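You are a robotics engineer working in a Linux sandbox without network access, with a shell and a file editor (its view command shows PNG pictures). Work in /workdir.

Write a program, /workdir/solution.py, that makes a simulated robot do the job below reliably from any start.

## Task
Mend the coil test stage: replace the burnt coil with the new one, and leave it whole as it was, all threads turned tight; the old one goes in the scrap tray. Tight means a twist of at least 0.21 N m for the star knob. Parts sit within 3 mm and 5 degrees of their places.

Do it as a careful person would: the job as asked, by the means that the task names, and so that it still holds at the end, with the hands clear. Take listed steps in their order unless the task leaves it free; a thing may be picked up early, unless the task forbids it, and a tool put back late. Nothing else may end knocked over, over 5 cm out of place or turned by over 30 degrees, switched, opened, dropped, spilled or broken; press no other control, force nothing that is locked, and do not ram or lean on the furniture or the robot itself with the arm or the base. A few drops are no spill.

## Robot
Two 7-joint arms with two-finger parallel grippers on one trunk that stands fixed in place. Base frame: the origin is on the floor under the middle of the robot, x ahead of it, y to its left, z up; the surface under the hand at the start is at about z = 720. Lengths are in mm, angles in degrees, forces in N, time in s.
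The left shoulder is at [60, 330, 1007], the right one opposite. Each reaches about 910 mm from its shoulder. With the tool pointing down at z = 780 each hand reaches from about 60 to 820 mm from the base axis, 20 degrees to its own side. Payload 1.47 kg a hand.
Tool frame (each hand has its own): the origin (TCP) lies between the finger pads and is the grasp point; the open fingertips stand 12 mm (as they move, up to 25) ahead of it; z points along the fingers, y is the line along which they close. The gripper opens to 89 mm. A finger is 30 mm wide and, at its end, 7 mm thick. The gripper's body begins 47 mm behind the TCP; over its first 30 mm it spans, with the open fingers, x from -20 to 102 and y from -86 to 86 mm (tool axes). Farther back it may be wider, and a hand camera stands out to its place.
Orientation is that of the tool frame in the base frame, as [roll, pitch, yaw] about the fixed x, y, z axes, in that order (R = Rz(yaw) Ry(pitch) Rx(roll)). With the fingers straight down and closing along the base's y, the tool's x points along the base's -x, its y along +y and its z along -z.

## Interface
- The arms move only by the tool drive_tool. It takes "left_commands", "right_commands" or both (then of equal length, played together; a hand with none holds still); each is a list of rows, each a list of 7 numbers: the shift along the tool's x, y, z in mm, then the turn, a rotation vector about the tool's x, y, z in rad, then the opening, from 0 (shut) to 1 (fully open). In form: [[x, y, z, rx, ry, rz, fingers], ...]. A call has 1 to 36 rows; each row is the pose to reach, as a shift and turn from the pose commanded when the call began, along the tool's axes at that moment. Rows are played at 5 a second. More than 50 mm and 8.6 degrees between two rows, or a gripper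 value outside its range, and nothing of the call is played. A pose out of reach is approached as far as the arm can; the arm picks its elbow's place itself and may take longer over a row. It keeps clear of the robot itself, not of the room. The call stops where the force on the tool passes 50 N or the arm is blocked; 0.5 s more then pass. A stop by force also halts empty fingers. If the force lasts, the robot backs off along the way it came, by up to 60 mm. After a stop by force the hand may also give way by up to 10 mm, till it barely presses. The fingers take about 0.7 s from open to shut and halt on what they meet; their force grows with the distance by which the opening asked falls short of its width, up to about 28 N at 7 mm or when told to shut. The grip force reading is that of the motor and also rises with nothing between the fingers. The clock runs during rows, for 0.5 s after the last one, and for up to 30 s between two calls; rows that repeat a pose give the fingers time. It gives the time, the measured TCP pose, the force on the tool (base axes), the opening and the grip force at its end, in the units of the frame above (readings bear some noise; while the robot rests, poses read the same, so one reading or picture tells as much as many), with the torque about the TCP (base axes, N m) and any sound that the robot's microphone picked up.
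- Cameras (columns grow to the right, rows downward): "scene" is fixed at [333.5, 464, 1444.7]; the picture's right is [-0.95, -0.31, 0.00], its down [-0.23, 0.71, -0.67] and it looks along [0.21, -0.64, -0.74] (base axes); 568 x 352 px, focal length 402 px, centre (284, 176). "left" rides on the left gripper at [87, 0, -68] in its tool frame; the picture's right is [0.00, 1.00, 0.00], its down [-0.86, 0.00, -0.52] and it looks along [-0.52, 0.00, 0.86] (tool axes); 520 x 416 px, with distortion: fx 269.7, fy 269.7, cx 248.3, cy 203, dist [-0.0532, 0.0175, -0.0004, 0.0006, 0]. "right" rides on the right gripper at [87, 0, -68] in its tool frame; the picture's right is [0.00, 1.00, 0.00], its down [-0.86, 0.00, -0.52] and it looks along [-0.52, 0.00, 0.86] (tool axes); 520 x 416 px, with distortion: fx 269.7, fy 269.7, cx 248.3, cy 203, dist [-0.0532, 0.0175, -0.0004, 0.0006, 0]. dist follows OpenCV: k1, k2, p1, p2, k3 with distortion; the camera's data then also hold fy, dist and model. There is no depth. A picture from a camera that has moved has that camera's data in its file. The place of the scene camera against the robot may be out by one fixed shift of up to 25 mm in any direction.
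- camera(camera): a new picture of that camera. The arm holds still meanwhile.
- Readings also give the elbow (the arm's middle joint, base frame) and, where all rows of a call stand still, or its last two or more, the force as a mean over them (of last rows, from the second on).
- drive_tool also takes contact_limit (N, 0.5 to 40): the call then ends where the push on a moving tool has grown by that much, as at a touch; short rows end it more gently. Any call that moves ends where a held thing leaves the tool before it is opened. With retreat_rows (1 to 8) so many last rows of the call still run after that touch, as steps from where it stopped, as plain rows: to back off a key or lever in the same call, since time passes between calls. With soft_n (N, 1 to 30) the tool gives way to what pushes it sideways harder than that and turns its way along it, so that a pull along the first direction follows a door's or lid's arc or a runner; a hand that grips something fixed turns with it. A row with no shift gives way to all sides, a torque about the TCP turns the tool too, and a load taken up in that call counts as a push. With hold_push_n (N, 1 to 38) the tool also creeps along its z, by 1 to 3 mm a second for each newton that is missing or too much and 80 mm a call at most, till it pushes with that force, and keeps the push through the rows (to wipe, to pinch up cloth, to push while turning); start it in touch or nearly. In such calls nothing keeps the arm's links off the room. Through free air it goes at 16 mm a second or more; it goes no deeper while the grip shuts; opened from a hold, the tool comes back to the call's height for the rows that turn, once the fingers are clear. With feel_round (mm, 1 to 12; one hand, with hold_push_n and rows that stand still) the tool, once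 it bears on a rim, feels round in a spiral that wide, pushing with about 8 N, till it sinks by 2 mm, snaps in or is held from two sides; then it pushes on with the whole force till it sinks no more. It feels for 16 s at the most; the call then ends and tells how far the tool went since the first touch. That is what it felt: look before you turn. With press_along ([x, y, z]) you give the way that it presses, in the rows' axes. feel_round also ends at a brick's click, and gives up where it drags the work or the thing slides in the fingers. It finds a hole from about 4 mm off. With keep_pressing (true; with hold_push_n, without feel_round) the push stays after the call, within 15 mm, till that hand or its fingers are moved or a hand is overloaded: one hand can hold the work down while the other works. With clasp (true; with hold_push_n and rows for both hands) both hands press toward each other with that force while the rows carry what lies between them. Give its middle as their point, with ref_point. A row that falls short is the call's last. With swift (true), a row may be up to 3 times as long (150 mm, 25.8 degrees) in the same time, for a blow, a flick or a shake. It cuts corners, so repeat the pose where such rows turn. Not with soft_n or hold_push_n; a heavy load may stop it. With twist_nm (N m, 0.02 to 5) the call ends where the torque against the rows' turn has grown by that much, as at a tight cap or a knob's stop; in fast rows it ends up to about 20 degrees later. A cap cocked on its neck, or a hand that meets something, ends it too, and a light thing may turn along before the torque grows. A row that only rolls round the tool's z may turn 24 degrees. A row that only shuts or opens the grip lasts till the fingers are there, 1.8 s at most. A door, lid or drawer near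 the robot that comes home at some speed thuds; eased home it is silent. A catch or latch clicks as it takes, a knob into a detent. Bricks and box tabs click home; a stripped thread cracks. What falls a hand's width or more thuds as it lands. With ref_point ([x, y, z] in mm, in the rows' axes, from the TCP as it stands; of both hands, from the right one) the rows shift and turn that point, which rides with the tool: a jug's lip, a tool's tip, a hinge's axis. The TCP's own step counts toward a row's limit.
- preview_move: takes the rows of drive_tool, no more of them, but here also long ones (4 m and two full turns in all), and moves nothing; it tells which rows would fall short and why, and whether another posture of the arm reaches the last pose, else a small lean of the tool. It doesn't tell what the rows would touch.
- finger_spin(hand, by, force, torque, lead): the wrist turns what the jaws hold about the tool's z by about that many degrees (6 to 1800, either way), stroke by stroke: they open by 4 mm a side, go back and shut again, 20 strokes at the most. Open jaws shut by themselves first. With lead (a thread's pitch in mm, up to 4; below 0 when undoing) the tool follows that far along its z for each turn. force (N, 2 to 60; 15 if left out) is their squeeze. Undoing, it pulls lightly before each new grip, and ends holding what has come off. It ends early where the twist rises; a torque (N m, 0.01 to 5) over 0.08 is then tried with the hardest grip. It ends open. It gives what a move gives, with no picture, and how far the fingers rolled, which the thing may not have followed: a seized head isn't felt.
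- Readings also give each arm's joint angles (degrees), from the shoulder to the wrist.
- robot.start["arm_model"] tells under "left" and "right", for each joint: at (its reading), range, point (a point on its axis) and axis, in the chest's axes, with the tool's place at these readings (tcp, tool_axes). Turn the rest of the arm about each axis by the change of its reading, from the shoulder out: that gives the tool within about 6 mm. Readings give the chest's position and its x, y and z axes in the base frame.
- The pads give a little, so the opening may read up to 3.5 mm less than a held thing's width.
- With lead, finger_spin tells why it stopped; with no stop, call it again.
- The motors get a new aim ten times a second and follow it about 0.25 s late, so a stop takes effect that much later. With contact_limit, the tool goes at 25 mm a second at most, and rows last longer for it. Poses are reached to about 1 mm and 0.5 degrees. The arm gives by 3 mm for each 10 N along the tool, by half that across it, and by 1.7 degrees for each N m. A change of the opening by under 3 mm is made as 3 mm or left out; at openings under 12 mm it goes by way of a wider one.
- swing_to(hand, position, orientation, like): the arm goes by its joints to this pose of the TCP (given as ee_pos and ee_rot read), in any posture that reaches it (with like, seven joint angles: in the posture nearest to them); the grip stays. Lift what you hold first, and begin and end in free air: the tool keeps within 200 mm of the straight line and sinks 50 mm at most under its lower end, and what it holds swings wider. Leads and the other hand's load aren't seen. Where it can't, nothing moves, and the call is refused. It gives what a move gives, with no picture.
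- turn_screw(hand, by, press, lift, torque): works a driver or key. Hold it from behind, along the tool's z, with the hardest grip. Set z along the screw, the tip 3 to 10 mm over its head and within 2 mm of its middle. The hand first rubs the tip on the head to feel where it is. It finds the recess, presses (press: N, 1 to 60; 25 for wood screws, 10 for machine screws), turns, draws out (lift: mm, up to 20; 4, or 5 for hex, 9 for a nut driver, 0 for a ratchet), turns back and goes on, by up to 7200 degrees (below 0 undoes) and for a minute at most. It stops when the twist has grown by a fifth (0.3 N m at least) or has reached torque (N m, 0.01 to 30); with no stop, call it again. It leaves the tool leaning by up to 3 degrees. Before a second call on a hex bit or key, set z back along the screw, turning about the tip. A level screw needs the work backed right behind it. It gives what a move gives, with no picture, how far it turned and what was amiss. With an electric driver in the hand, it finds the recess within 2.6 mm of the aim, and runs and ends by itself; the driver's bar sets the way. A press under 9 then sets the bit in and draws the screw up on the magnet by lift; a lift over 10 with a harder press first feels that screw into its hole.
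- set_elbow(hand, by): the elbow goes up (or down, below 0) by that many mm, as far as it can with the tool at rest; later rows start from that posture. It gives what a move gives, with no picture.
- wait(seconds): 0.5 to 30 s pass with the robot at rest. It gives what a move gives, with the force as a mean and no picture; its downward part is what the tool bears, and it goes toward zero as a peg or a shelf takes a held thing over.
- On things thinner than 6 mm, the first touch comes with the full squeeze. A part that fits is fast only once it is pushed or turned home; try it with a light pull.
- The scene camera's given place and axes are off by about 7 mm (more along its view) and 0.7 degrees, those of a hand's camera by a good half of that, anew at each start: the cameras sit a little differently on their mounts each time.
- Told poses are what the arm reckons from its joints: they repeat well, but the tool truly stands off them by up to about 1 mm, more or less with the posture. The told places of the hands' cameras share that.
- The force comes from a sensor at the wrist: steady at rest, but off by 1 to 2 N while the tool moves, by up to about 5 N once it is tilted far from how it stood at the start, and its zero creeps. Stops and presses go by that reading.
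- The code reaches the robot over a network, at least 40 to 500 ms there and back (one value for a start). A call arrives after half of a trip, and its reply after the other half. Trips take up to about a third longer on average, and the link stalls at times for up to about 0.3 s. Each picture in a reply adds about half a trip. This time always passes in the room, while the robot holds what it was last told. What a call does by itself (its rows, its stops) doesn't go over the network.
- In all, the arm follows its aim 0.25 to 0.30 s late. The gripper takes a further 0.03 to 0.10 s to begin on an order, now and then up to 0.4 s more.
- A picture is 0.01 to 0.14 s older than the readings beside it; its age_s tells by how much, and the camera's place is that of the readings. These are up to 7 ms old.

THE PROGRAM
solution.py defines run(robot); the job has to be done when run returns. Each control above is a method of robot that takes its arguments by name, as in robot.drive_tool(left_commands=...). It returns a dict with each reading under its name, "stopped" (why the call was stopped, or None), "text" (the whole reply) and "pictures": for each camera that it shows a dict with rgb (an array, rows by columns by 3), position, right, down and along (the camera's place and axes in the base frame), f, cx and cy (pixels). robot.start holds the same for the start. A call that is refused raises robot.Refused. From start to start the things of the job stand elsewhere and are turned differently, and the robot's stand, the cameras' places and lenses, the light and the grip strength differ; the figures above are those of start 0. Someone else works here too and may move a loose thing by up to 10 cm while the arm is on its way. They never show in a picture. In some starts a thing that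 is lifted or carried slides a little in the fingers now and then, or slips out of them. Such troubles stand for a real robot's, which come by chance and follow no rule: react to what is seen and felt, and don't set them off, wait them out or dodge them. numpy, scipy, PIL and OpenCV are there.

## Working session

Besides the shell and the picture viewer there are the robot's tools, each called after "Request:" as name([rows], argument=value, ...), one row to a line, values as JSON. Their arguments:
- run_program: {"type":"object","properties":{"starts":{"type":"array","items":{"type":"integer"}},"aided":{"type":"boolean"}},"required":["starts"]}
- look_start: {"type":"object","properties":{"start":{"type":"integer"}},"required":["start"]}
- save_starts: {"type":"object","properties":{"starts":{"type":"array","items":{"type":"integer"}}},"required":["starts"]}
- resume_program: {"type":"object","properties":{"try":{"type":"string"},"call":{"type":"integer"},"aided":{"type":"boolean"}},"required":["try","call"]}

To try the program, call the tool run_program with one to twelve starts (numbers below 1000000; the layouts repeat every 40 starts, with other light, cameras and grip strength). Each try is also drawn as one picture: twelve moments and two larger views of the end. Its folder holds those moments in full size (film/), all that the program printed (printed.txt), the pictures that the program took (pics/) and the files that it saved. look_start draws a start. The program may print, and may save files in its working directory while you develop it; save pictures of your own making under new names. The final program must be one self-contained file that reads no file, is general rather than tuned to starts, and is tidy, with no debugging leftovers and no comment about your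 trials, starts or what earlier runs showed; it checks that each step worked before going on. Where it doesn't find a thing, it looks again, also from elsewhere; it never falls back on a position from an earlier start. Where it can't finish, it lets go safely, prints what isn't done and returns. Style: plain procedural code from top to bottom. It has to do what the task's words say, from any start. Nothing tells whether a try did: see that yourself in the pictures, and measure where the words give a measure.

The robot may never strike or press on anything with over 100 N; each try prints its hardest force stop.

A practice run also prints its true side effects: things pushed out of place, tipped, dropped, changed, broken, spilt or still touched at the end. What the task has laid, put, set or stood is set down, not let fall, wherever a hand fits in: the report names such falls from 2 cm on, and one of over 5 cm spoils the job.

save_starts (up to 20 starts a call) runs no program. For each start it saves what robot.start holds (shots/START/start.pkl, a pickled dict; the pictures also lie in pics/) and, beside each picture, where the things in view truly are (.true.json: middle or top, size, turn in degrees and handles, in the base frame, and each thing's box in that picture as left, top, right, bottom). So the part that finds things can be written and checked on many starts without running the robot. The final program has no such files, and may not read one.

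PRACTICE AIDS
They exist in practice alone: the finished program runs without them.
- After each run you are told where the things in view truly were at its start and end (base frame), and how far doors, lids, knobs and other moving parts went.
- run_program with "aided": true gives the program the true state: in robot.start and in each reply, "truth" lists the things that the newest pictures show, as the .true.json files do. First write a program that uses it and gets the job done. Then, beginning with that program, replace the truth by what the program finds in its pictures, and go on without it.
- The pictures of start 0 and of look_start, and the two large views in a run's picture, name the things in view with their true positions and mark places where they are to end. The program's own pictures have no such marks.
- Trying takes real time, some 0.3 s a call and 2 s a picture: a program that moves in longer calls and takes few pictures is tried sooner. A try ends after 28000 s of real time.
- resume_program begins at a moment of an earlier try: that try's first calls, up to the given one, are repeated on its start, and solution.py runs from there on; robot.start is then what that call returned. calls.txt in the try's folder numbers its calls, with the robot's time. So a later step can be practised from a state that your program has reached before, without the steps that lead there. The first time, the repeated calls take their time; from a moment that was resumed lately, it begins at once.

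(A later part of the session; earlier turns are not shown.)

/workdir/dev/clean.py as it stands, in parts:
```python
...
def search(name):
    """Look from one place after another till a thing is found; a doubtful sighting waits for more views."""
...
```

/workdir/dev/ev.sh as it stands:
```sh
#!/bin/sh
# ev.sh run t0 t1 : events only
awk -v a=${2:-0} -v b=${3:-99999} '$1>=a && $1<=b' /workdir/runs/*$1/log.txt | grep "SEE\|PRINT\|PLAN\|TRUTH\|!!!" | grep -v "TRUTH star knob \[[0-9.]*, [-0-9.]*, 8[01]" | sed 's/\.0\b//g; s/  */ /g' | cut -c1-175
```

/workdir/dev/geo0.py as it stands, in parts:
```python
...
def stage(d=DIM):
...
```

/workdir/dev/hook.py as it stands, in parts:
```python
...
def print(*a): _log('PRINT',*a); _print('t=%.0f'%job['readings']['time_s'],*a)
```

Request:
run_program(starts=[280,281,282,283,284,285,286,287,288,289,290,291], aided=true)

```text
start 280: the program ran to its end; ended at 770 s after 463 calls; force stops 0; side effects: none; picture: runs/024_start280/film.png
truly, at the start (base frame, mm): new coil middle [478.0, -278.0, 745.0], turned -180.0 degrees; coil clamp middle [615.0, -100.0, 799.0], turned -90.0 degrees; star knob middle [562.0, -100.0, 803.0], turned -90.0 degrees; star knob middle [668.0, -100.0, 803.0], turned -90.0 degrees; burnt coil middle [615.0, -100.0, 761.0], turned -90.0 degrees; scrap top [473.0, 105.0, 724.0], turned -60.0 degrees; scrap tray middle [473.0, 105.0, 735.0], turned -60.0 degrees; terminal block middle [545.0, -515.0, 741.0], turned -90.0 degrees
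truly, at the end (base frame, mm): new coil middle [615.0, -99.0, 761.0], turned 90.0 degrees; coil clamp middle [616.0, -99.0, 799.0], turned -90.0 degrees; star knob middle [562.0, -100.0, 803.0], turned 17.0 degrees; star knob middle [668.0, -100.0, 803.0], turned -67.0 degrees; burnt coil middle [475.0, 105.0, 749.0], turned -90.0 degrees; scrap top [473.0, 105.0, 724.0], turned -60.0 degrees; scrap tray middle [473.0, 105.0, 735.0], turned -60.0 degrees; terminal block middle [545.0, -515.0, 741.0], turned -90.0 degrees; blue relay middle [615.0, -515.0, 744.0], turned -90.0 degrees; leaflet middle [853.0, -115.0, 853.0], turned -97.0 degrees; left parts holder middle [580.0, -545.0, 728.0], turned -90.0 degrees; blue relay middle [545.0, -575.0, 744.0], turned 0.0 degrees
t=617 The far knob is tight at 0.38 N m.
t=757 The near knob is tight at 0.36 N m.
t=770 The stage is mended.

start 281: the program ran to its end; ended at 789 s after 462 calls; force stops 0; side effects: none; picture: runs/024_start281/film.png
truly, at the start (base frame, mm): new coil middle [435.0, -184.0, 745.0], turned -101.0 degrees; coil clamp middle [615.0, 0.0, 799.0], turned -90.0 degrees; star knob middle [562.0, 0.0, 803.0], turned -90.0 degrees; star knob middle [668.0, 0.0, 803.0], turned -90.0 degrees; burnt coil middle [615.0, 0.0, 761.0], turned -90.0 degrees; scrap top [625.0, 247.0, 724.0], turned -75.0 degrees; terminal block middle [545.0, -415.0, 741.0], turned -90.0 degrees; blue relay middle [615.0, -415.0, 744.0], turned -90.0 degrees
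truly, at the end (base frame, mm): new coil middle [616.0, 1.0, 761.0], turned -90.0 degrees; coil clamp middle [615.0, 0.0, 799.0], turned -90.0 degrees; star knob middle [562.0, 0.0, 803.0], turned -2.0 degrees; star knob middle [668.0, 0.0, 803.0], turned -11.0 degrees; burnt coil middle [624.0, 245.0, 749.0], turned -90.0 degrees; scrap top [625.0, 247.0, 724.0], turned -75.0 degrees; scrap tray middle [625.0, 247.0, 735.0], turned -75.0 degrees; terminal block middle [545.0, -415.0, 741.0], turned -90.0 degrees; blue relay middle [615.0, -415.0, 744.0], turned -90.0 degrees; blue relay middle [545.0, -475.0, 744.0], turned 0.0 degrees; left parts holder middle [580.0, -445.0, 728.0], turned -90.0 degrees; yellow fuse middle [615.0, -475.0, 741.0], turned 0.0 degrees; leaflet middle [816.0, 56.0, 853.0], turned -92.0 degrees
t=632 The far knob is tight at 0.36 N m.
t=776 The near knob is tight at 0.34 N m.
t=788 The stage is mended.

start 282: the program ran to its end; ended at 783 s after 457 calls; force stops 0; side effects: none; picture: runs/024_start282/film.png
truly, at the start (base frame, mm): new coil middle [533.0, 6.0, 745.0], turned -169.0 degrees; coil clamp middle [665.0, 100.0, 799.0], turned -90.0 degrees; star knob middle [612.0, 100.0, 803.0], turned -90.0 degrees; star knob middle [718.0, 100.0, 803.0], turned -90.0 degrees; burnt coil middle [665.0, 100.0, 761.0], turned -90.0 degrees; scrap top [684.0, 359.0, 724.0], turned -80.0 degrees; scrap tray middle [684.0, 359.0, 735.0], turned -80.0 degrees
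truly, at the end (base frame, mm): new coil middle [664.0, 100.0, 761.0], turned -90.0 degrees; coil clamp middle [665.0, 100.0, 799.0], turned -90.0 degrees; star knob middle [612.0, 100.0, 803.0], turned 103.0 degrees; star knob middle [718.0, 100.0, 803.0], turned 85.0 degrees; terminal block middle [595.0, -315.0, 741.0], turned -90.0 degrees; blue relay middle [595.0, -375.0, 744.0], turned 0.0 degrees; blue relay middle [665.0, -315.0, 744.0], turned -90.0 degrees; left parts holder middle [630.0, -345.0, 728.0], turned -90.0 degrees; yellow fuse middle [665.0, -375.0, 741.0], turned 0.0 degrees
t=485 Trouble: the fingers missed the far knob.
t=632 The far knob is tight at 0.34 N m.
t=772 The near knob is tight at 0.34 N m.
t=783 The stage is mended.

start 283: the program ran to its end; ended at 770 s after 455 calls; force stops 0; side effects: none; picture: runs/024_start283/film.png
truly, at the start (base frame, mm): new coil middle [461.0, -244.0, 745.0], turned -40.0 degrees; coil clamp middle [615.0, -50.0, 799.0], turned -90.0 degrees; star knob middle [562.0, -50.0, 803.0], turned -90.0 degrees; star knob middle [668.0, -50.0, 803.0], turned -90.0 degrees; burnt coil middle [615.0, -50.0, 761.0], turned -90.0 degrees; scrap top [510.0, 203.0, 724.0], turned -80.0 degrees; scrap tray middle [510.0, 203.0, 735.0], turned -80.0 degrees; terminal block middle [545.0, -465.0, 741.0], turned -90.0 degrees; blue relay middle [615.0, -465.0, 744.0], turned -90.0 degrees; blue relay middle [545.0, -525.0, 744.0], turned 0.0 degrees; left parts holder middle [580.0, -495.0, 728.0], turned -90.0 degrees
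truly, at the end (base frame, mm): new coil middle [615.0, -50.0, 761.0], turned -90.0 degrees; coil clamp middle [615.0, -49.0, 799.0], turned -90.0 degrees; star knob middle [562.0, -50.0, 803.0], turned -130.0 degrees; star knob middle [668.0, -50.0, 803.0], turned -14.0 degrees; burnt coil middle [510.0, 205.0, 749.0], turned -90.0 degrees; scrap top [510.0, 203.0, 724.0], turned -80.0 degrees; scrap tray middle [510.0, 203.0, 735.0], turned -80.0 degrees; terminal block middle [545.0, -465.0, 741.0], turned -90.0 degrees; blue relay middle [615.0, -465.0, 744.0], turned -90.0 degrees; blue relay middle [545.0, -525.0, 744.0], turned 0.0 degrees; left parts holder middle [580.0, -495.0, 728.0], turned -90.0 degrees; yellow fuse middle [615.0, -525.0, 741.0], turned 0.0 degrees
t=616 The far knob is tight at 0.35 N m.
t=758 The near knob is tight at 0.33 N m.
t=770 The stage is mended.

start 284: the program ran to its end; ended at 580 s after 317 calls; force stops 0; side effects: none; picture: runs/024_start284/film.png
truly, at the start (base frame, mm): new coil middle [482.0, -138.0, 745.0], turned 38.0 degrees; coil clamp middle [615.0, 100.0, 799.0], turned -90.0 degrees; star knob middle [562.0, 100.0, 803.0], turned -90.0 degrees; star knob middle [668.0, 100.0, 803.0], turned -90.0 degrees; burnt coil middle [615.0, 100.0, 761.0], turned -90.0 degrees; scrap top [548.0, 348.0, 724.0], turned -105.0 degrees; scrap tray middle [548.0, 348.0, 735.0], turned -105.0 degrees; terminal block middle [545.0, -315.0, 741.0], turned -90.0 degrees; red magnet middle [465.0, 650.0, 730.0], turned -90.0 degrees; thumb nut middle [595.0, 655.0, 727.0], turned -90.0 degrees
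truly, at the end (base frame, mm): new coil middle [634.0, 99.0, 768.0], turned 0.0 degrees; coil clamp middle [435.0, 102.0, 733.0], turned -90.0 degrees; star knob middle [475.0, 11.0, 729.0], turned -152.0 degrees; star knob middle [476.0, 192.0, 729.0], turned -163.0 degrees; terminal block middle [545.0, -315.0, 741.0], turned -90.0 degrees; blue relay middle [545.0, -375.0, 744.0], turned 0.0 degrees; blue relay middle [615.0, -315.0, 744.0], turned -90.0 degrees; left parts holder middle [580.0, -345.0, 728.0], turned -90.0 degrees; yellow fuse middle [615.0, -375.0, 741.0], turned 0.0 degrees; leaflet middle [842.0, 95.0, 853.0], turned -81.0 degrees
t=434 Trouble: the new coil slipped out of the fingers.
t=467 Trouble: the new coil slipped out of the fingers.
t=493 Trouble: the left hand met something on its way down.
t=508 Trouble: the left hand met something on its way down.
t=522 Trouble: the left hand met something on its way down.
t=536 Trouble: the left hand met something on its way down.
t=551 Trouble: the left hand met something on its way down.
t=565 Trouble: the left hand met something on its way down.
t=580 Not done: seat the new coil; put the clamp back; screw the far knob tight; screw the near knob tight.

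start 285: the program ran to its end; ended at 884 s after 472 calls; force stops 0; side effects: none; picture: runs/024_start285/film.png
truly, at the start (base frame, mm): new coil middle [532.0, -29.0, 745.0], turned -103.0 degrees; coil clamp middle [665.0, 100.0, 799.0], turned -90.0 degrees; star knob middle [612.0, 100.0, 803.0], turned -90.0 degrees; star knob middle [718.0, 100.0, 803.0], turned -90.0 degrees; burnt coil middle [665.0, 100.0, 761.0], turned -90.0 degrees; scrap top [512.0, 242.0, 724.0], turned -115.0 degrees; scrap tray middle [512.0, 242.0, 735.0], turned -115.0 degrees
truly, at the end (base frame, mm): new coil middle [667.0, 101.0, 761.0], turned -90.0 degrees; coil clamp middle [666.0, 100.0, 799.0], turned -90.0 degrees; star knob middle [612.0, 100.0, 803.0], turned 82.0 degrees; star knob middle [718.0, 100.0, 803.0], turned 87.0 degrees; burnt coil middle [512.0, 241.0, 749.0], turned -90.0 degrees; scrap top [512.0, 242.0, 724.0], turned -115.0 degrees; scrap tray middle [512.0, 242.0, 735.0], turned -115.0 degrees; terminal block middle [595.0, -315.0, 741.0], turned -90.0 degrees; blue relay middle [595.0, -375.0, 744.0], turned 0.0 degrees; blue relay middle [665.0, -315.0, 744.0], turned -90.0 degrees; left parts holder middle [630.0, -345.0, 728.0], turned -90.0 degrees; yellow fuse middle [665.0, -375.0, 741.0], turned 0.0 degrees
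t=704 The far knob is tight at 0.33 N m.
t=871 The near knob is tight at 0.38 N m.
t=884 The stage is mended.

start 286: the program ran to its end; ended at 933 s after 448 calls; force stops 0; side effects: none; picture: runs/024_start286/film.png
truly, at the start (base frame, mm): new coil middle [364.0, -174.0, 745.0], turned -16.0 degrees; coil clamp middle [615.0, 0.0, 799.0], turned -90.0 degrees; star knob middle [562.0, 0.0, 803.0], turned -90.0 degrees; star knob middle [668.0, 0.0, 803.0], turned -90.0 degrees; burnt coil middle [615.0, 0.0, 761.0], turned -90.0 degrees; scrap top [588.0, 260.0, 724.0], turned -78.0 degrees; scrap tray middle [588.0, 260.0, 735.0], turned -78.0 degrees; terminal block middle [545.0, -415.0, 741.0], turned -90.0 degrees; blue relay middle [615.0, -415.0, 744.0], turned -90.0 degrees; blue relay middle [545.0, -475.0, 744.0], turned 0.0 degrees
truly, at the end (base frame, mm): new coil middle [616.0, 0.0, 761.0], turned 90.0 degrees; coil clamp middle [616.0, 0.0, 799.0], turned -90.0 degrees; star knob middle [562.0, 0.0, 803.0], turned -5.0 degrees; star knob middle [668.0, 0.0, 803.0], turned -10.0 degrees; burnt coil middle [588.0, 261.0, 749.0], turned -90.0 degrees; scrap top [588.0, 260.0, 724.0], turned -78.0 degrees; scrap tray middle [588.0, 260.0, 735.0], turned -78.0 degrees; terminal block middle [545.0, -415.0, 741.0], turned -90.0 degrees; blue relay middle [615.0, -415.0, 744.0], turned -90.0 degrees; blue relay middle [545.0, -475.0, 744.0], turned 0.0 degrees; left parts holder middle [580.0, -445.0, 728.0], turned -90.0 degrees; yellow fuse middle [615.0, -475.0, 741.0], turned 0.0 degrees
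t=748 The far knob is tight at 0.34 N m.
t=919 The near knob is tight at 0.34 N m.
t=933 The stage is mended.

start 287: the program ran to its end; ended at 1050 s after 580 calls; force stops 0; side effects: none; picture: runs/024_start287/film.png
truly, at the start (base frame, mm): new coil middle [566.0, -257.0, 745.0], turned 111.0 degrees; coil clamp middle [665.0, -50.0, 799.0], turned -90.0 degrees; star knob middle [612.0, -50.0, 803.0], turned -90.0 degrees; star knob middle [718.0, -50.0, 803.0], turned -90.0 degrees; burnt coil middle [665.0, -50.0, 761.0], turned -90.0 degrees; scrap top [661.0, 197.0, 724.0], turned -115.0 degrees; scrap tray middle [661.0, 197.0, 735.0], turned -115.0 degrees
truly, at the end (base frame, mm): new coil middle [667.0, -49.0, 761.0], turned 90.0 degrees; coil clamp middle [666.0, -49.0, 799.0], turned -90.0 degrees; star knob middle [612.0, -50.0, 803.0], turned -15.0 degrees; star knob middle [718.0, -50.0, 803.0], turned -134.0 degrees; burnt coil middle [656.0, 198.0, 749.0], turned -90.0 degrees; scrap top [661.0, 197.0, 724.0], turned -115.0 degrees; scrap tray middle [661.0, 197.0, 735.0], turned -115.0 degrees; terminal block middle [595.0, -465.0, 741.0], turned -90.0 degrees; red magnet middle [515.0, 500.0, 730.0], turned -90.0 degrees; blue relay middle [665.0, -465.0, 744.0], turned -90.0 degrees; blue relay middle [595.0, -525.0, 744.0], turned 0.0 degrees; left parts holder middle [630.0, -495.0, 728.0], turned -90.0 degrees; yellow fuse middle [665.0, -525.0, 741.0], turned 0.0 degrees
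t=444 Trouble: the far knob slipped out of the fingers.
t=892 The far knob is tight at 0.34 N m.
t=1038 The near knob is tight at 0.38 N m.
t=1050 The stage is mended.

start 288: the program ran to its end; ended at 994 s after 459 calls; force stops 0; side effects: none; picture: runs/024_start288/film.png
truly, at the start (base frame, mm): new coil middle [453.0, -305.0, 745.0], turned 3.0 degrees; coil clamp middle [615.0, -100.0, 799.0], turned -90.0 degrees; star knob middle [562.0, -100.0, 803.0], turned -90.0 degrees; star knob middle [668.0, -100.0, 803.0], turned -90.0 degrees; burnt coil middle [615.0, -100.0, 761.0], turned -90.0 degrees; scrap top [559.0, 171.0, 724.0], turned -102.0 degrees; scrap tray middle [559.0, 171.0, 735.0], turned -102.0 degrees; leaflet middle [854.0, 32.0, 853.0], turned -92.0 degrees
truly, at the end (base frame, mm): new coil middle [615.0, -100.0, 761.0], turned -90.0 degrees; coil clamp middle [616.0, -99.0, 799.0], turned -90.0 degrees; star knob middle [562.0, -100.0, 803.0], turned 19.0 degrees; star knob middle [668.0, -100.0, 803.0], turned -40.0 degrees; burnt coil middle [559.0, 173.0, 749.0], turned -90.0 degrees; scrap top [559.0, 171.0, 724.0], turned -102.0 degrees; scrap tray middle [559.0, 171.0, 735.0], turned -102.0 degrees; red magnet middle [465.0, 450.0, 730.0], turned -90.0 degrees; thumb nut middle [595.0, 455.0, 727.0], turned -90.0 degrees; blue magnet middle [480.0, 505.0, 730.0], turned -90.0 degrees; terminal block middle [545.0, -515.0, 741.0], turned -90.0 degrees; blue relay middle [615.0, -515.0, 744.0], turned -90.0 degrees; left parts holder middle [580.0, -545.0, 728.0], turned -90.0 degrees; blue relay middle [545.0, -575.0, 744.0], turned 0.0 degrees
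t=792 The far knob is tight at 0.33 N m.
t=979 The near knob is tight at 0.37 N m.
t=994 The stage is mended.

start 289: the program ran to its end; ended at 854 s after 466 calls; force stops 0; side effects: none; picture: runs/024_start289/film.png
truly, at the start (base frame, mm): new coil middle [389.0, -223.0, 745.0], turned -25.0 degrees; coil clamp middle [615.0, -50.0, 799.0], turned -90.0 degrees; star knob middle [562.0, -50.0, 803.0], turned -90.0 degrees; star knob middle [668.0, -50.0, 803.0], turned -90.0 degrees; burnt coil middle [615.0, -50.0, 761.0], turned -90.0 degrees; scrap top [607.0, 230.0, 724.0], turned -80.0 degrees; scrap tray middle [607.0, 230.0, 735.0], turned -80.0 degrees; terminal block middle [545.0, -465.0, 741.0], turned -90.0 degrees; blue relay middle [615.0, -465.0, 744.0], turned -90.0 degrees
truly, at the end (base frame, mm): new coil middle [616.0, -50.0, 761.0], turned 90.0 degrees; coil clamp middle [615.0, -50.0, 799.0], turned -90.0 degrees; star knob middle [562.0, -50.0, 803.0], turned -9.0 degrees; star knob middle [668.0, -50.0, 803.0], turned -9.0 degrees; burnt coil middle [607.0, 232.0, 749.0], turned -90.0 degrees; scrap top [607.0, 230.0, 724.0], turned -80.0 degrees; scrap tray middle [607.0, 230.0, 735.0], turned -80.0 degrees; terminal block middle [545.0, -465.0, 741.0], turned -90.0 degrees; blue relay middle [615.0, -465.0, 744.0], turned -90.0 degrees; blue relay middle [545.0, -525.0, 744.0], turned 0.0 degrees; left parts holder middle [580.0, -495.0, 728.0], turned -90.0 degrees; yellow fuse middle [615.0, -525.0, 741.0], turned 0.0 degrees
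t=685 The far knob is tight at 0.36 N m.
t=840 The near knob is tight at 0.34 N m.
t=853 The stage is mended.

start 290: the program ran to its end; ended at 836 s after 507 calls; force stops 0; side effects: none; picture: runs/024_start290/film.png
truly, at the start (base frame, mm): new coil middle [519.0, -161.0, 745.0], turned 84.0 degrees; coil clamp middle [665.0, -100.0, 799.0], turned -90.0 degrees; star knob middle [612.0, -100.0, 803.0], turned -90.0 degrees; star knob middle [718.0, -100.0, 803.0], turned -90.0 degrees; burnt coil middle [665.0, -100.0, 761.0], turned -90.0 degrees; scrap top [602.0, 161.0, 724.0], turned -119.0 degrees; scrap tray middle [602.0, 161.0, 735.0], turned -119.0 degrees; red magnet middle [515.0, 450.0, 730.0], turned -90.0 degrees; thumb nut middle [645.0, 455.0, 727.0], turned -90.0 degrees; blue magnet middle [530.0, 505.0, 730.0], turned -90.0 degrees; rotor sensor middle [755.0, 445.0, 737.0], turned -90.0 degrees; sensor holder middle [755.0, 445.0, 726.0], turned -90.0 degrees; thumb nut middle [675.0, 515.0, 727.0], turned -90.0 degrees; ball bearing middle [605.0, 555.0, 725.0], turned -90.0 degrees
truly, at the end (base frame, mm): new coil middle [665.0, -99.0, 761.0], turned 90.0 degrees; coil clamp middle [666.0, -99.0, 799.0], turned -90.0 degrees; star knob middle [612.0, -100.0, 803.0], turned 16.0 degrees; star knob middle [718.0, -100.0, 803.0], turned -19.0 degrees; burnt coil middle [600.0, 161.0, 749.0], turned -90.0 degrees; scrap top [602.0, 161.0, 724.0], turned -119.0 degrees; scrap tray middle [602.0, 161.0, 735.0], turned -119.0 degrees; red magnet middle [515.0, 450.0, 730.0], turned -90.0 degrees; terminal block middle [595.0, -515.0, 741.0], turned -90.0 degrees; blue relay middle [665.0, -515.0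, 744.0], turned -90.0 degrees
t=411 Trouble: the new coil slipped out of the fingers.
t=674 The far knob is tight at 0.34 N m.
t=824 The near knob is tight at 0.40 N m.
t=836 The stage is mended.

start 291: the program ran to its end; ended at 1000 s after 554 calls; force stops 0; side effects: none; picture: runs/024_start291/film.png
truly, at the start (base frame, mm): new coil middle [448.0, -55.0, 745.0], turned -171.0 degrees; coil clamp middle [665.0, -50.0, 799.0], turned -90.0 degrees; star knob middle [612.0, -50.0, 803.0], turned -90.0 degrees; star knob middle [718.0, -50.0, 803.0], turned -90.0 degrees; burnt coil middle [665.0, -50.0, 761.0], turned -90.0 degrees; scrap top [655.0, 232.0, 724.0], turned -119.0 degrees; scrap tray middle [655.0, 232.0, 735.0], turned -119.0 degrees; red magnet middle [515.0, 500.0, 730.0], turned -90.0 degrees; blue magnet middle [530.0, 555.0, 730.0], turned -90.0 degrees
truly, at the end (base frame, mm): new coil middle [664.0, -50.0, 761.0], turned -90.0 degrees; coil clamp middle [665.0, -49.0, 799.0], turned -90.0 degrees; star knob middle [612.0, -50.0, 803.0], turned -13.0 degrees; star knob middle [718.0, -50.0, 803.0], turned -108.0 degrees; scrap tray middle [655.0, 232.0, 735.0], turned -119.0 degrees; terminal block middle [595.0, -465.0, 741.0], turned -90.0 degrees; blue relay middle [665.0, -465.0, 744.0], turned -90.0 degrees; blue relay middle [595.0, -525.0, 744.0], turned 0.0 degrees; left parts holder middle [630.0, -495.0, 728.0], turned -90.0 degrees; yellow fuse middle [665.0, -525.0, 741.0], turned 0.0 degrees
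t=856 The far knob is tight at 0.40 N m.
t=988 The near knob is tight at 0.38 N m.
t=1000 The stage is mended.
```

```bash
cd /workdir && export OMP_NUM_THREADS=1 OPENBLAS_NUM_THREADS=1; sh dev/ev.sh 024_start284 405 530 | grep -v "refit \(near\|far\|clamp\|tray\|burnt\)"; awk '$1>=420 && $1<=435 || $1>=452 && $1<=468 || $1>=485 && $1<=494' runs/024_start284/log.txt | grep "move\|close" | sed 's/J \[.*\] //' | cut -c1-140; for s in 285 287; do grep "new coil" runs/024_start$s/log.txt | grep "SEE\|TRUTH" | tail -4 | cut -c1-170; done; sh dev/ev.sh 024_start282 465 500
```

```text
 410.1 PLAN new coil left 127.3 0 way 0 0.0s
 418.4 SEE v021 refit new coil 0.85 ([482.4, -137.3, 745], 127.8, 'tilt', 0) TRUE [([482, -138, 745], 38, 0)] 0.0s
 432.2 TRUTH new coil [633, 103, 767] 10 103 held ['new coil']
 434 PRINT Trouble: the new coil slipped out of the fingers.
 438.1 SEE v022 spot new coil 0.93 ([633.6, 103.7, 769.2], 100.1, 'tilt', 15.1) TRUE [([633, 103, 767], 10, 103)] 5.0s
 438.1 PLAN new coil left 22.9 24 way 22.5 1.3s
 453.4 SEE v023 refit new coil 0.91 ([633.7, 103.7, 767], 100.1, 'tilt', 15.5) TRUE [([633, 103, 767], 10, 103)] 0.1s
 463.2 TRUTH new coil [634, 106, 769] 17 96 held []
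 464.7 TRUTH new coil [633, 104, 768] 9 102 held ['new coil']
 466.9 TRUTH new coil [634, 99, 768] 0 122 held []
 466.9 PRINT Trouble: the new coil slipped out of the fingers.
 474.9 SEE v024 spot new coil 0.91 ([636.1, 99.7, 771.7], 89.7, 'tilt', 14.6) TRUE [([634, 99, 768], 0, 122)] 5.5s
 474.9 PLAN new coil left 89.7 -26 way 0 0.3s
 488.2 SEE v025 refit new coil 0.88 ([634.8, 98.4, 771.7], 88.5, 'tilt', 14.6) TRUE [([634, 99, 768], 0, 122)] 0.1s
 493.2 PRINT Trouble: the left hand met something on its way down.
 493.2 PLAN new coil left 268.5 0 way 0 0.3s
 502.9 SEE v026 refit new coil 0.96 ([634.8, 103, 771.7], 88.4, 'tilt', 14.6) TRUE [([634, 99, 768], 0, 122)] 0.1s
 507.5 PRINT Trouble: the left hand met something on its way down.
 507.5 PLAN new coil left 88.4 -26 way 0 0.3s
 517 SEE v027 refit new coil 0.91 ([634.7, 98.8, 771.7], 87.3, 'tilt', 14.6) TRUE [([634, 99, 768], 0, 122)] 0.1s
 522.2 PRINT Trouble: the left hand met something on its way down.
 522.2 PLAN new coil left 267.3 0 way 0 0.3s
 420.3 come_down/cross_to/move l [482.5, -137.2, 803.1] y127.3 l-0.2 g59.8 F [-0.3, 0.4, 0.5] Tz 0.0 
 422.2 come_down/cross_to/move l [482.4, -137.8, 774.1] y127.9 l0.1 g59.8 F [-0.7, 0.5, 0.3] Tz 0.01 
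 425.0 fetch/take_up/close_on l [482.2, -137.7, 774.1] y127.9 l0.1 g43.9 F [-0.4, 0.6, 0.4] Tz 0.02 
 427.4 take_up/lift/move l [482.1, -137.1, 803.9] y127.9 l0.2 g43.9 F [-0.4, 0.5, -1.4] Tz 0.01 
 428.5 hold_over_seat/cross_to/move l [481.1, -137.2, 879.7] y127.9 l0.2 g43.9 F [-0.4, 0.6, -1.4] Tz 0.01 
 430.7 cross_to/fly/move l [615.7, 99.1, 879.8] y179.9 l-0.0 g43.9 F [-0.6, 0.2, -1.3] Tz 0.01 
 432.2 hold_over_seat/cross_to/move l [615.6, 100.5, 862.9] y179.9 l-0.1 g0.0 F [-0.5, 0.4, 0.3] Tz 0.01 stopped in row 4 (left hand): the h
 434.0 cross_to/move/open_fingers l [615.7, 100.5, 863.1] y179.9 l-0.2 g60.1 F [-0.3, 0.4, 0.5] Tz 0.0 
 452.2 travel/cross_to/move l [631.7, 105.1, 842.6] y23.1 l-0.2 g60.1 F [-0.3, 0.0, 0.6] Tz 0.0 
 454.8 come_down/cross_to/move l [631.9, 105.3, 855.7] y23.1 l-0.2 g60.1 F [-0.5, 0.3, 0.1] Tz 0.01 
 456.4 cross_to/fly/move l [625.3, 103.8, 855.4] y29.3 l24.1 g60.1 F [-0.9, 0.3, 0.3] Tz -0.04 
 458.5 come_down/cross_to/move l [625.1, 101.5, 826.8] y29.2 l24.0 g60.1 F [-0.3, 0.6, 0.3] Tz -0.03 
 460.4 come_down/cross_to/move l [626.3, 102.2, 797.9] y29.2 l24.1 g60.1 F [-0.5, 0.3, 0.8] Tz -0.03 
 463.2 fetch/take_up/close_on l [628.3, 103.0, 804.5] y28.4 l24.6 g39.6 F [0.1, 3.1, 10.0] Tz -0.61 
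 464.7 take_up/lift/move l [626.5, 102.7, 813.7] y28.9 l24.4 g0.0 F [-2.3, 0.8, 4.5] Tz -0.06 stopped in row 4 (left hand): the force on the
 466.9 lift/move/open_fingers l [626.7, 102.7, 813.7] y28.9 l24.4 g60.1 F [-0.1, 0.7, 0.8] Tz -0.03 
 485.9 cross_to/fly/move l [634.6, 109.0, 855.6] y89.7 l-25.8 g60.1 F [0.1, 0.9, 0.2] Tz 0.0 
 487.1 travel/cross_to/move l [633.8, 109.0, 847.6] y89.7 l-25.8 g60.1 F [-0.2, 0.8, 0.4] Tz 0.02 
 490.2 come_down/cross_to/move l [633.9, 108.1, 831.8] y88.6 l-26.1 g60.1 F [-0.1, 0.3, 0.3] Tz 0.01 
 492.1 come_down/cross_to/move l [636.5, 107.8, 822.6] y88.6 l-26.2 g60.1 F [-0.8, 1.7, 1.9] Tz 0.04 stopped in row 6 (left hand): the force
 493.2 come_down/cross_to/move l [636.3, 107.7, 842.0] y88.7 l-26.1 g60.1 F [-0.2, 0.6, 0.1] Tz 0.02 
   6.3   SEE v002 spot new coil 0.88 ([529.2, -28.9, 745.0], 166.6, 'tilt', 0.0) TRUE [([532.0, -29.0, 745.0], -103.0, 0)] 1.5s
 448.1   SEE v021 refit new coil 0.92 ([531.1, -28.1, 745.0], 167.5, 'tilt', 0.0) TRUE [([532.0, -29.0, 745.0], -103.0, 0)] 0.0s
 466.2   SEE v022 held True new coil 0.82 ([663.1, 100.3, 798.4], -180.0, 'tilt', 0.0) TRUE [([665.0, 100.0, 799.0], -90.0, 0)] 0.2s
 490.6   SEE v023 refit new coil 0.92 ([664.5, 101.3, 761.0], 179.4, 'tilt', 0.0) TRUE [([667.0, 101.0, 761.0], -90.0, 0)] 0.0s
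 449.7   SEE v015 refit new coil 0.95 ([566.9, -256.1, 745.0], 22.2, 'tilt', 0.0) TRUE [([566.0, -257.0, 745.0], 111.0, 0)] 0.0s
 564.5   SEE v023 refit new coil 0.91 ([566.4, -255.6, 745.0], 21.2, 'tilt', 0.0) TRUE [([566.0, -257.0, 745.0], 111.0, 0)] 0.0s
 580.3   SEE v024 held True new coil 0.87 ([662.7, -49.3, 797.7], 0.4, 'tilt', 0.1) TRUE [([664.0, -50.0, 799.0], 90.0, 0)] 0.2s
 600.9   SEE v025 refit new coil 0.92 ([665.8, -48.5, 761.0], 0.5, 'tilt', 0.0) TRUE [([667.0, -49.0, 761.0], 90.0, 0)] 0.0s
 468.3 SEE v026 refit clamp 0.98 ([663.8, 99.7, 799], -0.1, 'tilt', 0) TRUE [([665, 100, 799], -90, 0)] 0.0s
 468.3 PLAN far knob left 178.9 0 way 0 0.0s
 476.2 SEE v027 refit far knob 0.95 ([524.6, 188.7, 729], -108, 'tilt', 0) TRUE [([526, 189, 729], -163, 0)] 0.1s
 478 TRUTH star knob [488, 152, 729] -163 0 held []
 485.4 PRINT Trouble: the fingers missed the far knob.
 485.4 PLAN far knob left 144 0 way 0 0.0s
 492.5 SEE v028 refit far knob 0.04 ([518, 196.3, 729], -90.9, 'tilt', 0) TRUE [([488, 152, 729], -163, 0)] 0.1s
 492.5 SEE v028 spot far knob 0.90 ([486.7, 151.2, 729], 35, 'tilt', 0) TRUE [([488, 152, 729], -163, 0)] 1.6s
 492.5 PLAN far knob left 143 0 way 0 0.0s
```

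```bash
cd /workdir && cat > dev/stat.py <<'EOF'
import re,glob,sys,ast,numpy as np
for r in sorted(sum([glob.glob(f'/workdir/runs/{p}_*') for p in sys.argv[1:]],[])):
    L=open(r+'/log.txt').read().splitlines(); out={}; stage=None; ts=None
    for l in L:
        m=re.search(r'TRUTH burnt coil (\[.*?\])',l)
        if m and ts is None: ts=np.array(ast.literal_eval(m.group(1)))
        m=re.search(r'LOOK v\d+ (\w+) stage \((\[.*?\])',l)
        if m: stage=np.array(ast.literal_eval(m.group(2))); hand=m.group(1)
        m=re.search(r'SEE (v\d+) (held True|refit) (new coil|clamp) (\S+) \((\[.*?\]), (\S+),.*TRUE \[\((\[.*?\]), (\S+),',l)
        if m and ts is not None:
            e=np.array(ast.literal_eval(m.group(5))); t=np.array(ast.literal_eval(m.group(7)))
            if np.linalg.norm((t-ts)[:2])<6 and (m.group(2)!='refit' or (m.group(3),'h') in out):
                k=(m.group(3),m.group(2)[0])
                if k[1]=='h': out[k]='%s %s err(%.1f %.1f %.1f) stage(%.1f %.1f)'%(hand[0],m.group(1),*(e-t),*(stage-ts[:2])); out.pop((k[0],'r'),0)
                elif k not in out: out[k]='end true(%d %d) seen(%.1f %.1f)'%(*(t-ts)[:2],*(e[:2]-stage))
    print(r[-12:],'|',out.get(('new coil','h')),out.get(('new coil','r')),'| clamp',(out.get(('clamp','r')) or '')[4:])
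EOF
python3 dev/stat.py 017 018 019 020 024
```

```text
017_start200 | None None | clamp 
017_start202 | l v049 err(1.2 -0.1 1.4) stage(-0.6 0.1) end true(-1 1) seen(-0.7 0.6) | clamp true(0 0) seen(0.3 0.1)
017_start205 | l v043 err(-0.2 -0.2 1.1) stage(-0.9 -0.2) end true(0 0) seen(-0.4 0.4) | clamp true(1 0) seen(0.6 0.2)
018_start200 | r v048 err(-1.1 -1.3 -0.5) stage(0.1 -0.9) end true(1 0) seen(0.3 0.3) | clamp true(1 0) seen(0.5 -0.5)
018_start205 | l v033 err(-0.2 -0.4 1.1) stage(-1.0 -0.3) end true(0 0) seen(0.3 -0.2) | clamp true(0 0) seen(0.0 -0.4)
018_start211 | None None | clamp 
018_start214 | None None | clamp 
019_start211 | r v063 err(0.2 -0.7 0.2) stage(-0.4 0.1) end true(0 1) seen(-0.5 0.2) | clamp true(0 1) seen(0.5 0.2)
019_start214 | None None | clamp 
019_start221 | None None | clamp 
019_start226 | r v030 err(0.3 -0.0 1.1) stage(-0.7 -0.1) end true(-1 0) seen(-0.5 -0.4) | clamp true(0 1) seen(-0.3 0.3)
019_start233 | None None | clamp 
019_start238 | None None | clamp 
020_start214 | None None | clamp 
020_start221 | r v030 err(0.2 1.0 0.5) stage(0.5 1.2) end true(0 0) seen(-0.5 0.1) | clamp 
020_start233 | r v037 err(0.6 -1.1 1.7) stage(-0.6 -0.7) end true(-1 0) seen(-0.2 0.0) | clamp true(1 0) seen(0.7 0.0)
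020_start238 | r v034 err(-1.6 0.4 0.9) stage(-1.6 0.0) end true(-1 0) seen(-0.7 -0.1) | clamp true(0 0) seen(-0.1 -0.1)
020_start243 | r v039 err(1.5 0.8 1.6) stage(0.3 0.3) end true(0 0) seen(-0.6 0.3) | clamp true(1 1) seen(0.8 0.7)
020_start249 | r v034 err(-0.6 -0.2 -1.2) stage(0.9 -0.5) end true(1 1) seen(-0.9 0.7) | clamp true(0 0) seen(0.4 -0.4)
024_start280 | r v022 err(0.3 1.1 1.9) stage(-0.6 1.6) end true(0 1) seen(0.0 0.6) | clamp true(1 1) seen(0.9 0.8)
024_start281 | l v022 err(0.1 -0.2 -0.7) stage(0.2 0.4) end true(1 1) seen(-0.4 0.3) | clamp true(0 0) seen(0.5 -0.5)
024_start282 | l v022 err(0.8 0.1 1.4) stage(-1.4 -0.4) end true(-1 0) seen(-1.0 0.3) | clamp true(0 0) seen(0.3 0.2)
024_start283 | r v022 err(-0.2 0.4 1.2) stage(-0.8 0.6) end true(0 0) seen(-0.5 0.0) | clamp true(0 1) seen(0.2 0.5)
024_start284 | None None | clamp 
024_start285 | l v022 err(-1.9 0.3 -0.6) stage(-0.7 0.5) end true(2 1) seen(0.2 0.9) | clamp true(1 0) seen(0.6 0.0)
024_start286 | l v023 err(-1.3 -0.3 -0.2) stage(-0.6 0.5) end true(1 0) seen(0.8 0.0) | clamp true(1 0) seen(0.7 -0.3)
024_start287 | r v024 err(-1.3 0.7 -1.3) stage(0.1 0.8) end true(2 1) seen(0.8 0.6) | clamp true(1 1) seen(1.0 0.4)
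024_start288 | r v022 err(0.3 0.2 0.3) stage(-0.1 0.5) end true(0 0) seen(-0.6 -0.3) | clamp true(1 1) seen(0.9 0.3)
024_start289 | l v022 err(0.3 -0.3 -0.2) stage(0.4 0.2) end true(1 0) seen(0.4 -0.3) | clamp true(0 0) seen(0.5 -0.3)
024_start290 | r v029 err(0.6 -1.0 0.5) stage(0.5 -0.5) end true(0 1) seen(-0.8 0.1) | clamp true(1 1) seen(1.2 0.5)
024_start291 | l v022 err(0.7 0.0 1.4) stage(-0.1 -0.1) end true(-1 0) seen(-1.3 -0.3) | clamp true(0 0) seen(-0.2 0.2)
```

```bash
cd /workdir; wc -l src/*; cat src/1_head.py
```

```text
  211 src/1_head.py
  207 src/2_vision.py
  184 src/3_arm.py
  300 src/4_find.py
  479 src/5_job.py
 1381 total
"""Mend the coil test stage.

The two star knobs are undone and parked, the clamp is lifted off, the burnt coil goes
into the scrap tray and the new one into the cradle; then clamp and knobs go back and
the knobs are turned tight. Things are found by fitting the outlines of simple solid
models to the hand cameras' pictures.

Lengths are in mm and angles in degrees. A pose is a 4 x 4 matrix in the base frame.
"""
import cv2
import numpy as np
from numpy.linalg import inv, norm
from scipy.spatial.transform import Rotation

TABLE = 720.0
UP = np.array([0.0, 0.0, 1.0])
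SIDE = {'right': 1, 'left': -1}

# Each material as log(red / green), log(green / blue) and log brightness against the table.
TONES = {'table': (0.19, 0.16, 0.0), 'wood': (0.15, 0.18, 0.45), 'steel': (-0.02, -0.05, 0.25),
         'white': (0.06, 0.08, 0.4), 'orange': (0.59, 0.58, 0.0), 'copper': (0.55, 0.58, -0.2),
         'red': (0.97, 0.11, -0.2), 'brass': (0.22, 0.6, -0.1), 'dark': (0.05, 0.02, -0.8),
         'cradle': (0.05, 0.02, -0.8), 'burnt': (0.1, 0.06, -0.9), 'hand': (0.03, 0.03, -0.7),
         'shiny': (0.1, 0.1, 0.3)}
TONE_WEIGHTS = np.array([2.0, 2.0, 1.0], np.float32)

# How far a fit may move a thing: along and about x, y and z.
RESTING = (30, 30, 0.01, 0.01, 0.01, 30)
TUMBLED = (30, 30, 15, 20, 20, 30)
SEATED = (2, 2, 0.01, 0.01, 0.01, 2)
THREADED = (1, 1, 6, 0.01, 0.01, 20)
GRIPPED = (3, 2, 8, 0.01, 0.01, 1)
PIVOTED = (3, 2, 8, 0.5, 8, 1)

CLEAR = TABLE + 106    # what is carried stays above this, and so above the stage's knobs
HOVER = 45             # the last look is taken this far above a grasp
SEEN = 0.65            # the least score of a fit that counts as seeing a thing
SURE = 0.85            # a score that leaves no doubt
PITCH = 1.25           # of the knobs' thread
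TRAVEL = 7.2           # of a knob on its thread
TIGHT = 0.33           # N m aimed for; 0.21 is asked

arms = {}      # per hand: opening, what it holds, and the camera's mount correction
things = {}    # per name: solids, pose, and the way it rests and is gripped
job = {}       # the robot, its last readings and what is known of the table


class Mishap(Exception):
    """A step didn't go as it should."""


# ---------------------------------------------------------------- poses

def shifted(position, yaw=0.0):
    """The upright pose at a position."""
    return twist([*position, 0, 0, yaw])


def twist(step):
    """The pose given by a shift and a rotation vector."""
    pose = np.eye(4)
    pose[:3, 3] = step[:3]
    pose[:3, :3] = Rotation.from_rotvec(np.radians(step[3:])).as_matrix()
    return pose


def rotation_vector(pose):
    return Rotation.from_matrix(pose[:3, :3]).as_rotvec()


def apply(pose, points):
    return np.asarray(points, float) @ pose[:3, :3].T + pose[:3, 3]


def heading(pose):
    """The turn about the vertical, read from the pose's y axis."""
    return np.degrees(np.arctan2(-pose[0, 1], pose[1, 1]))


def tilt_of(pose):
    return np.degrees(np.arctan2(norm(pose[:2, 2]), pose[2, 2]))


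def nearest_turn(angle, to, period=360.0):
    return to + (angle - to + period / 2) % period - period / 2


# ---------------------------------------------------------------- solid models

def prism(material, corners, low, high, along='z', spacing=3.0):
    """A convex solid: its face planes, and points on its edges with their two faces."""
    corners = np.asarray(corners, float)
    count = len(corners)
    sides = np.roll(corners, -1, 0) - corners
    outward = np.c_[sides[:, 1], -sides[:, 0], np.zeros(count)] / norm(sides, axis=1)[:, None]
    normals = np.r_[outward, [-UP, UP]]
    low, high = sorted((low, high))
    edges = []
    for i, corner in enumerate(corners):
        for start, run, other in (([*corner, low], [*sides[i], 0], count),
                                  ([*corner, high], [*sides[i], 0], count + 1),
                                  ([*corner, low], [0, 0, high - low], (i - 1) % count)):
            run = np.array(run, float)
            pieces = max(round(norm(run) / spacing), int(norm(run) > 1))
            edges += [[start + run * (k + 0.5) / pieces, run / norm(run), normals[i], normals[other]]
                      for k in range(pieces)]
    order = [0, 1, 2] if along == 'z' else [0, 2, 1]
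    return {'material': material, 'normals': normals[:, order], 'edges': np.array(edges)[:, :, order],
            'offsets': np.r_[(outward[:, :2] * corners).sum(1), -low, high]}


def box(material, xs, ys, zs, spacing=3.0):
    (x0, x1), (y0, y1) = sorted(xs), sorted(ys)
    return prism(material, [(x0, y0), (x1, y0), (x1, y1), (x0, y1)], *zs, spacing=spacing)


def polygon(radius, count, x=0.0, y=0.0):
    """A regular polygon whose sides lie at the radius."""
    angles = (np.arange(count) + 0.5) * 2 * np.pi / count
    return np.c_[np.cos(angles), np.sin(angles)] * radius / np.cos(np.pi / count) + [x, y]


def placed(solids, pose):
    moved = []
    for solid in solids:
        normals, edges = solid['normals'] @ pose[:3, :3].T, solid['edges'] @ pose[:3, :3].T
        edges[:, 0] += pose[:3, 3]
        moved.append({'material': solid['material'], 'normals': normals, 'edges': edges,
                      'offsets': solid['offsets'] + normals @ pose[:3, 3]})
    return moved


def lowest(solids):
    return min(solid['edges'][:, 0, 2].min() for solid in solids)


def overlap(solids, others):
    """How deep two sets of solids reach into each other; below 0 where they stay apart."""
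    deepest = -np.inf
    for first, second in ((solids, others), (others, solids)) if others else ():
        points = np.concatenate([solid['edges'][:, 0] for solid in first]).T
        for solid in second:
            deepest = max(deepest, (solid['offsets'][:, None] - solid['normals'] @ points).min(0).max())
    return deepest


def table_solids():
    return [box('table', (0, 2000), (-2000, 2000), (TABLE - 200, TABLE), 2000)]


def stage_solids():
    """Board, cradle, rails, end stops, posts and studs; the rails run along y."""
    rail = [(-18, 12), (18, 12), (18, 36.5), (11.4, 41), (-11.4, 41), (-18, 36.5)]
    solids = [box('wood', (-77.9, 77.9), (-139.8, 139.8), (0, 11.8), 6),
              box('cradle', (-33, 33), (-22.5, 22.5), (12, 16))]
    for side in (-1, 1):
        solids += [box('cradle', (side * 29, side * 33), (-22.5, 22.5), (12, 30)),
                   prism('steel', rail, side * 22.6, side * 130.2, 'y', 5),
                   box('orange', (-17.8, 17.8), (side * 130.2, side * 135.8), (12, 48.8)),
                   prism('shiny', polygon(8, 8, side * 53), 12, 66, spacing=8),
                   prism('shiny', polygon(4, 8, side * 53), 66, 82, spacing=8)]
    return solids


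def knob_solids():
    """Hub, five-lobed star and the ends of the brass bush, about the knob's middle."""
    lobes = np.radians(90 + np.arange(5) * 72)
    return ([prism('dark', polygon(8.2, 12), -9, 0), prism('dark', polygon(12, 10), 0, 9)]
            + [prism('dark', polygon(5.3, 10, 10.1 * np.cos(a), 10.1 * np.sin(a)), 0, 9) for a in lobes]
            + [prism('brass', polygon(5.9, 20), end * 9, end * 9.2) for end in (-1, 1)])


def clamp_solids():
    """Bar along x, cross bar and grip block, about the clamp's middle."""
    return [box('orange', (-64.8, 64.8), (-10, 10), (-13, -5)),
            box('orange', (-4.8, 4.8), (-22.8, 22.8), (-13, -5)),
            box('orange', (-12.8, 12.8), (-6.8, 6.8), (-5, 13))]


def coil_solids(flange, winding):
    """Winding and two eight-sided flanges; the axis runs along y."""
    return ([prism(winding, polygon(19, 24), -18.3, 18.3, 'y')]
            + [prism(flange, polygon(24.6, 8), side * 18.3, side * 21.9, 'y') for side in (-1, 1)])


def tray_solids():
    solids = [box('red', (-54, 54), (-54, 54), (0, 4), 6)]
    for side in (-1, 1):
        solids += [box('red', (side * 53, side * 56.5), (-55, 55), (2, 30), 6),
                   box('red', (-55, 55), (side * 53, side * 56.5), (2, 30), 6)]
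    return solids


def fingertip(gap):
    """How far the fingertips stand ahead of the TCP; the fingers swing on 55 mm links."""
    return np.sqrt(55 ** 2 - (gap / 2 - 9) ** 2) - 30


def hand_solids(gap):
    """Wrist, gripper body and camera, then the fingers and their links, in the tool frame."""
    tip = fingertip(gap)
    solids = [box('hand', (-50, 50), (-50, 50), (-250, -120), 10),
              box('hand', (-20, 20), (-86, 86), (-120, -47), 10),
              box('hand', (20, 102), (-25, 25), (-120, -47), 10)]
    for side in (-1, 1):
        for width, thickness, back, front in ((15.5, 8, 60, 0), (15.5, 13, 60, 15), (20, 42, 80, 38)):
            solids.append(box('hand', (-width, width), (side * (gap / 2 + 0.7), side * (gap / 2 + thickness)),
                              (tip - back, tip - front), 8))
    return solids
```

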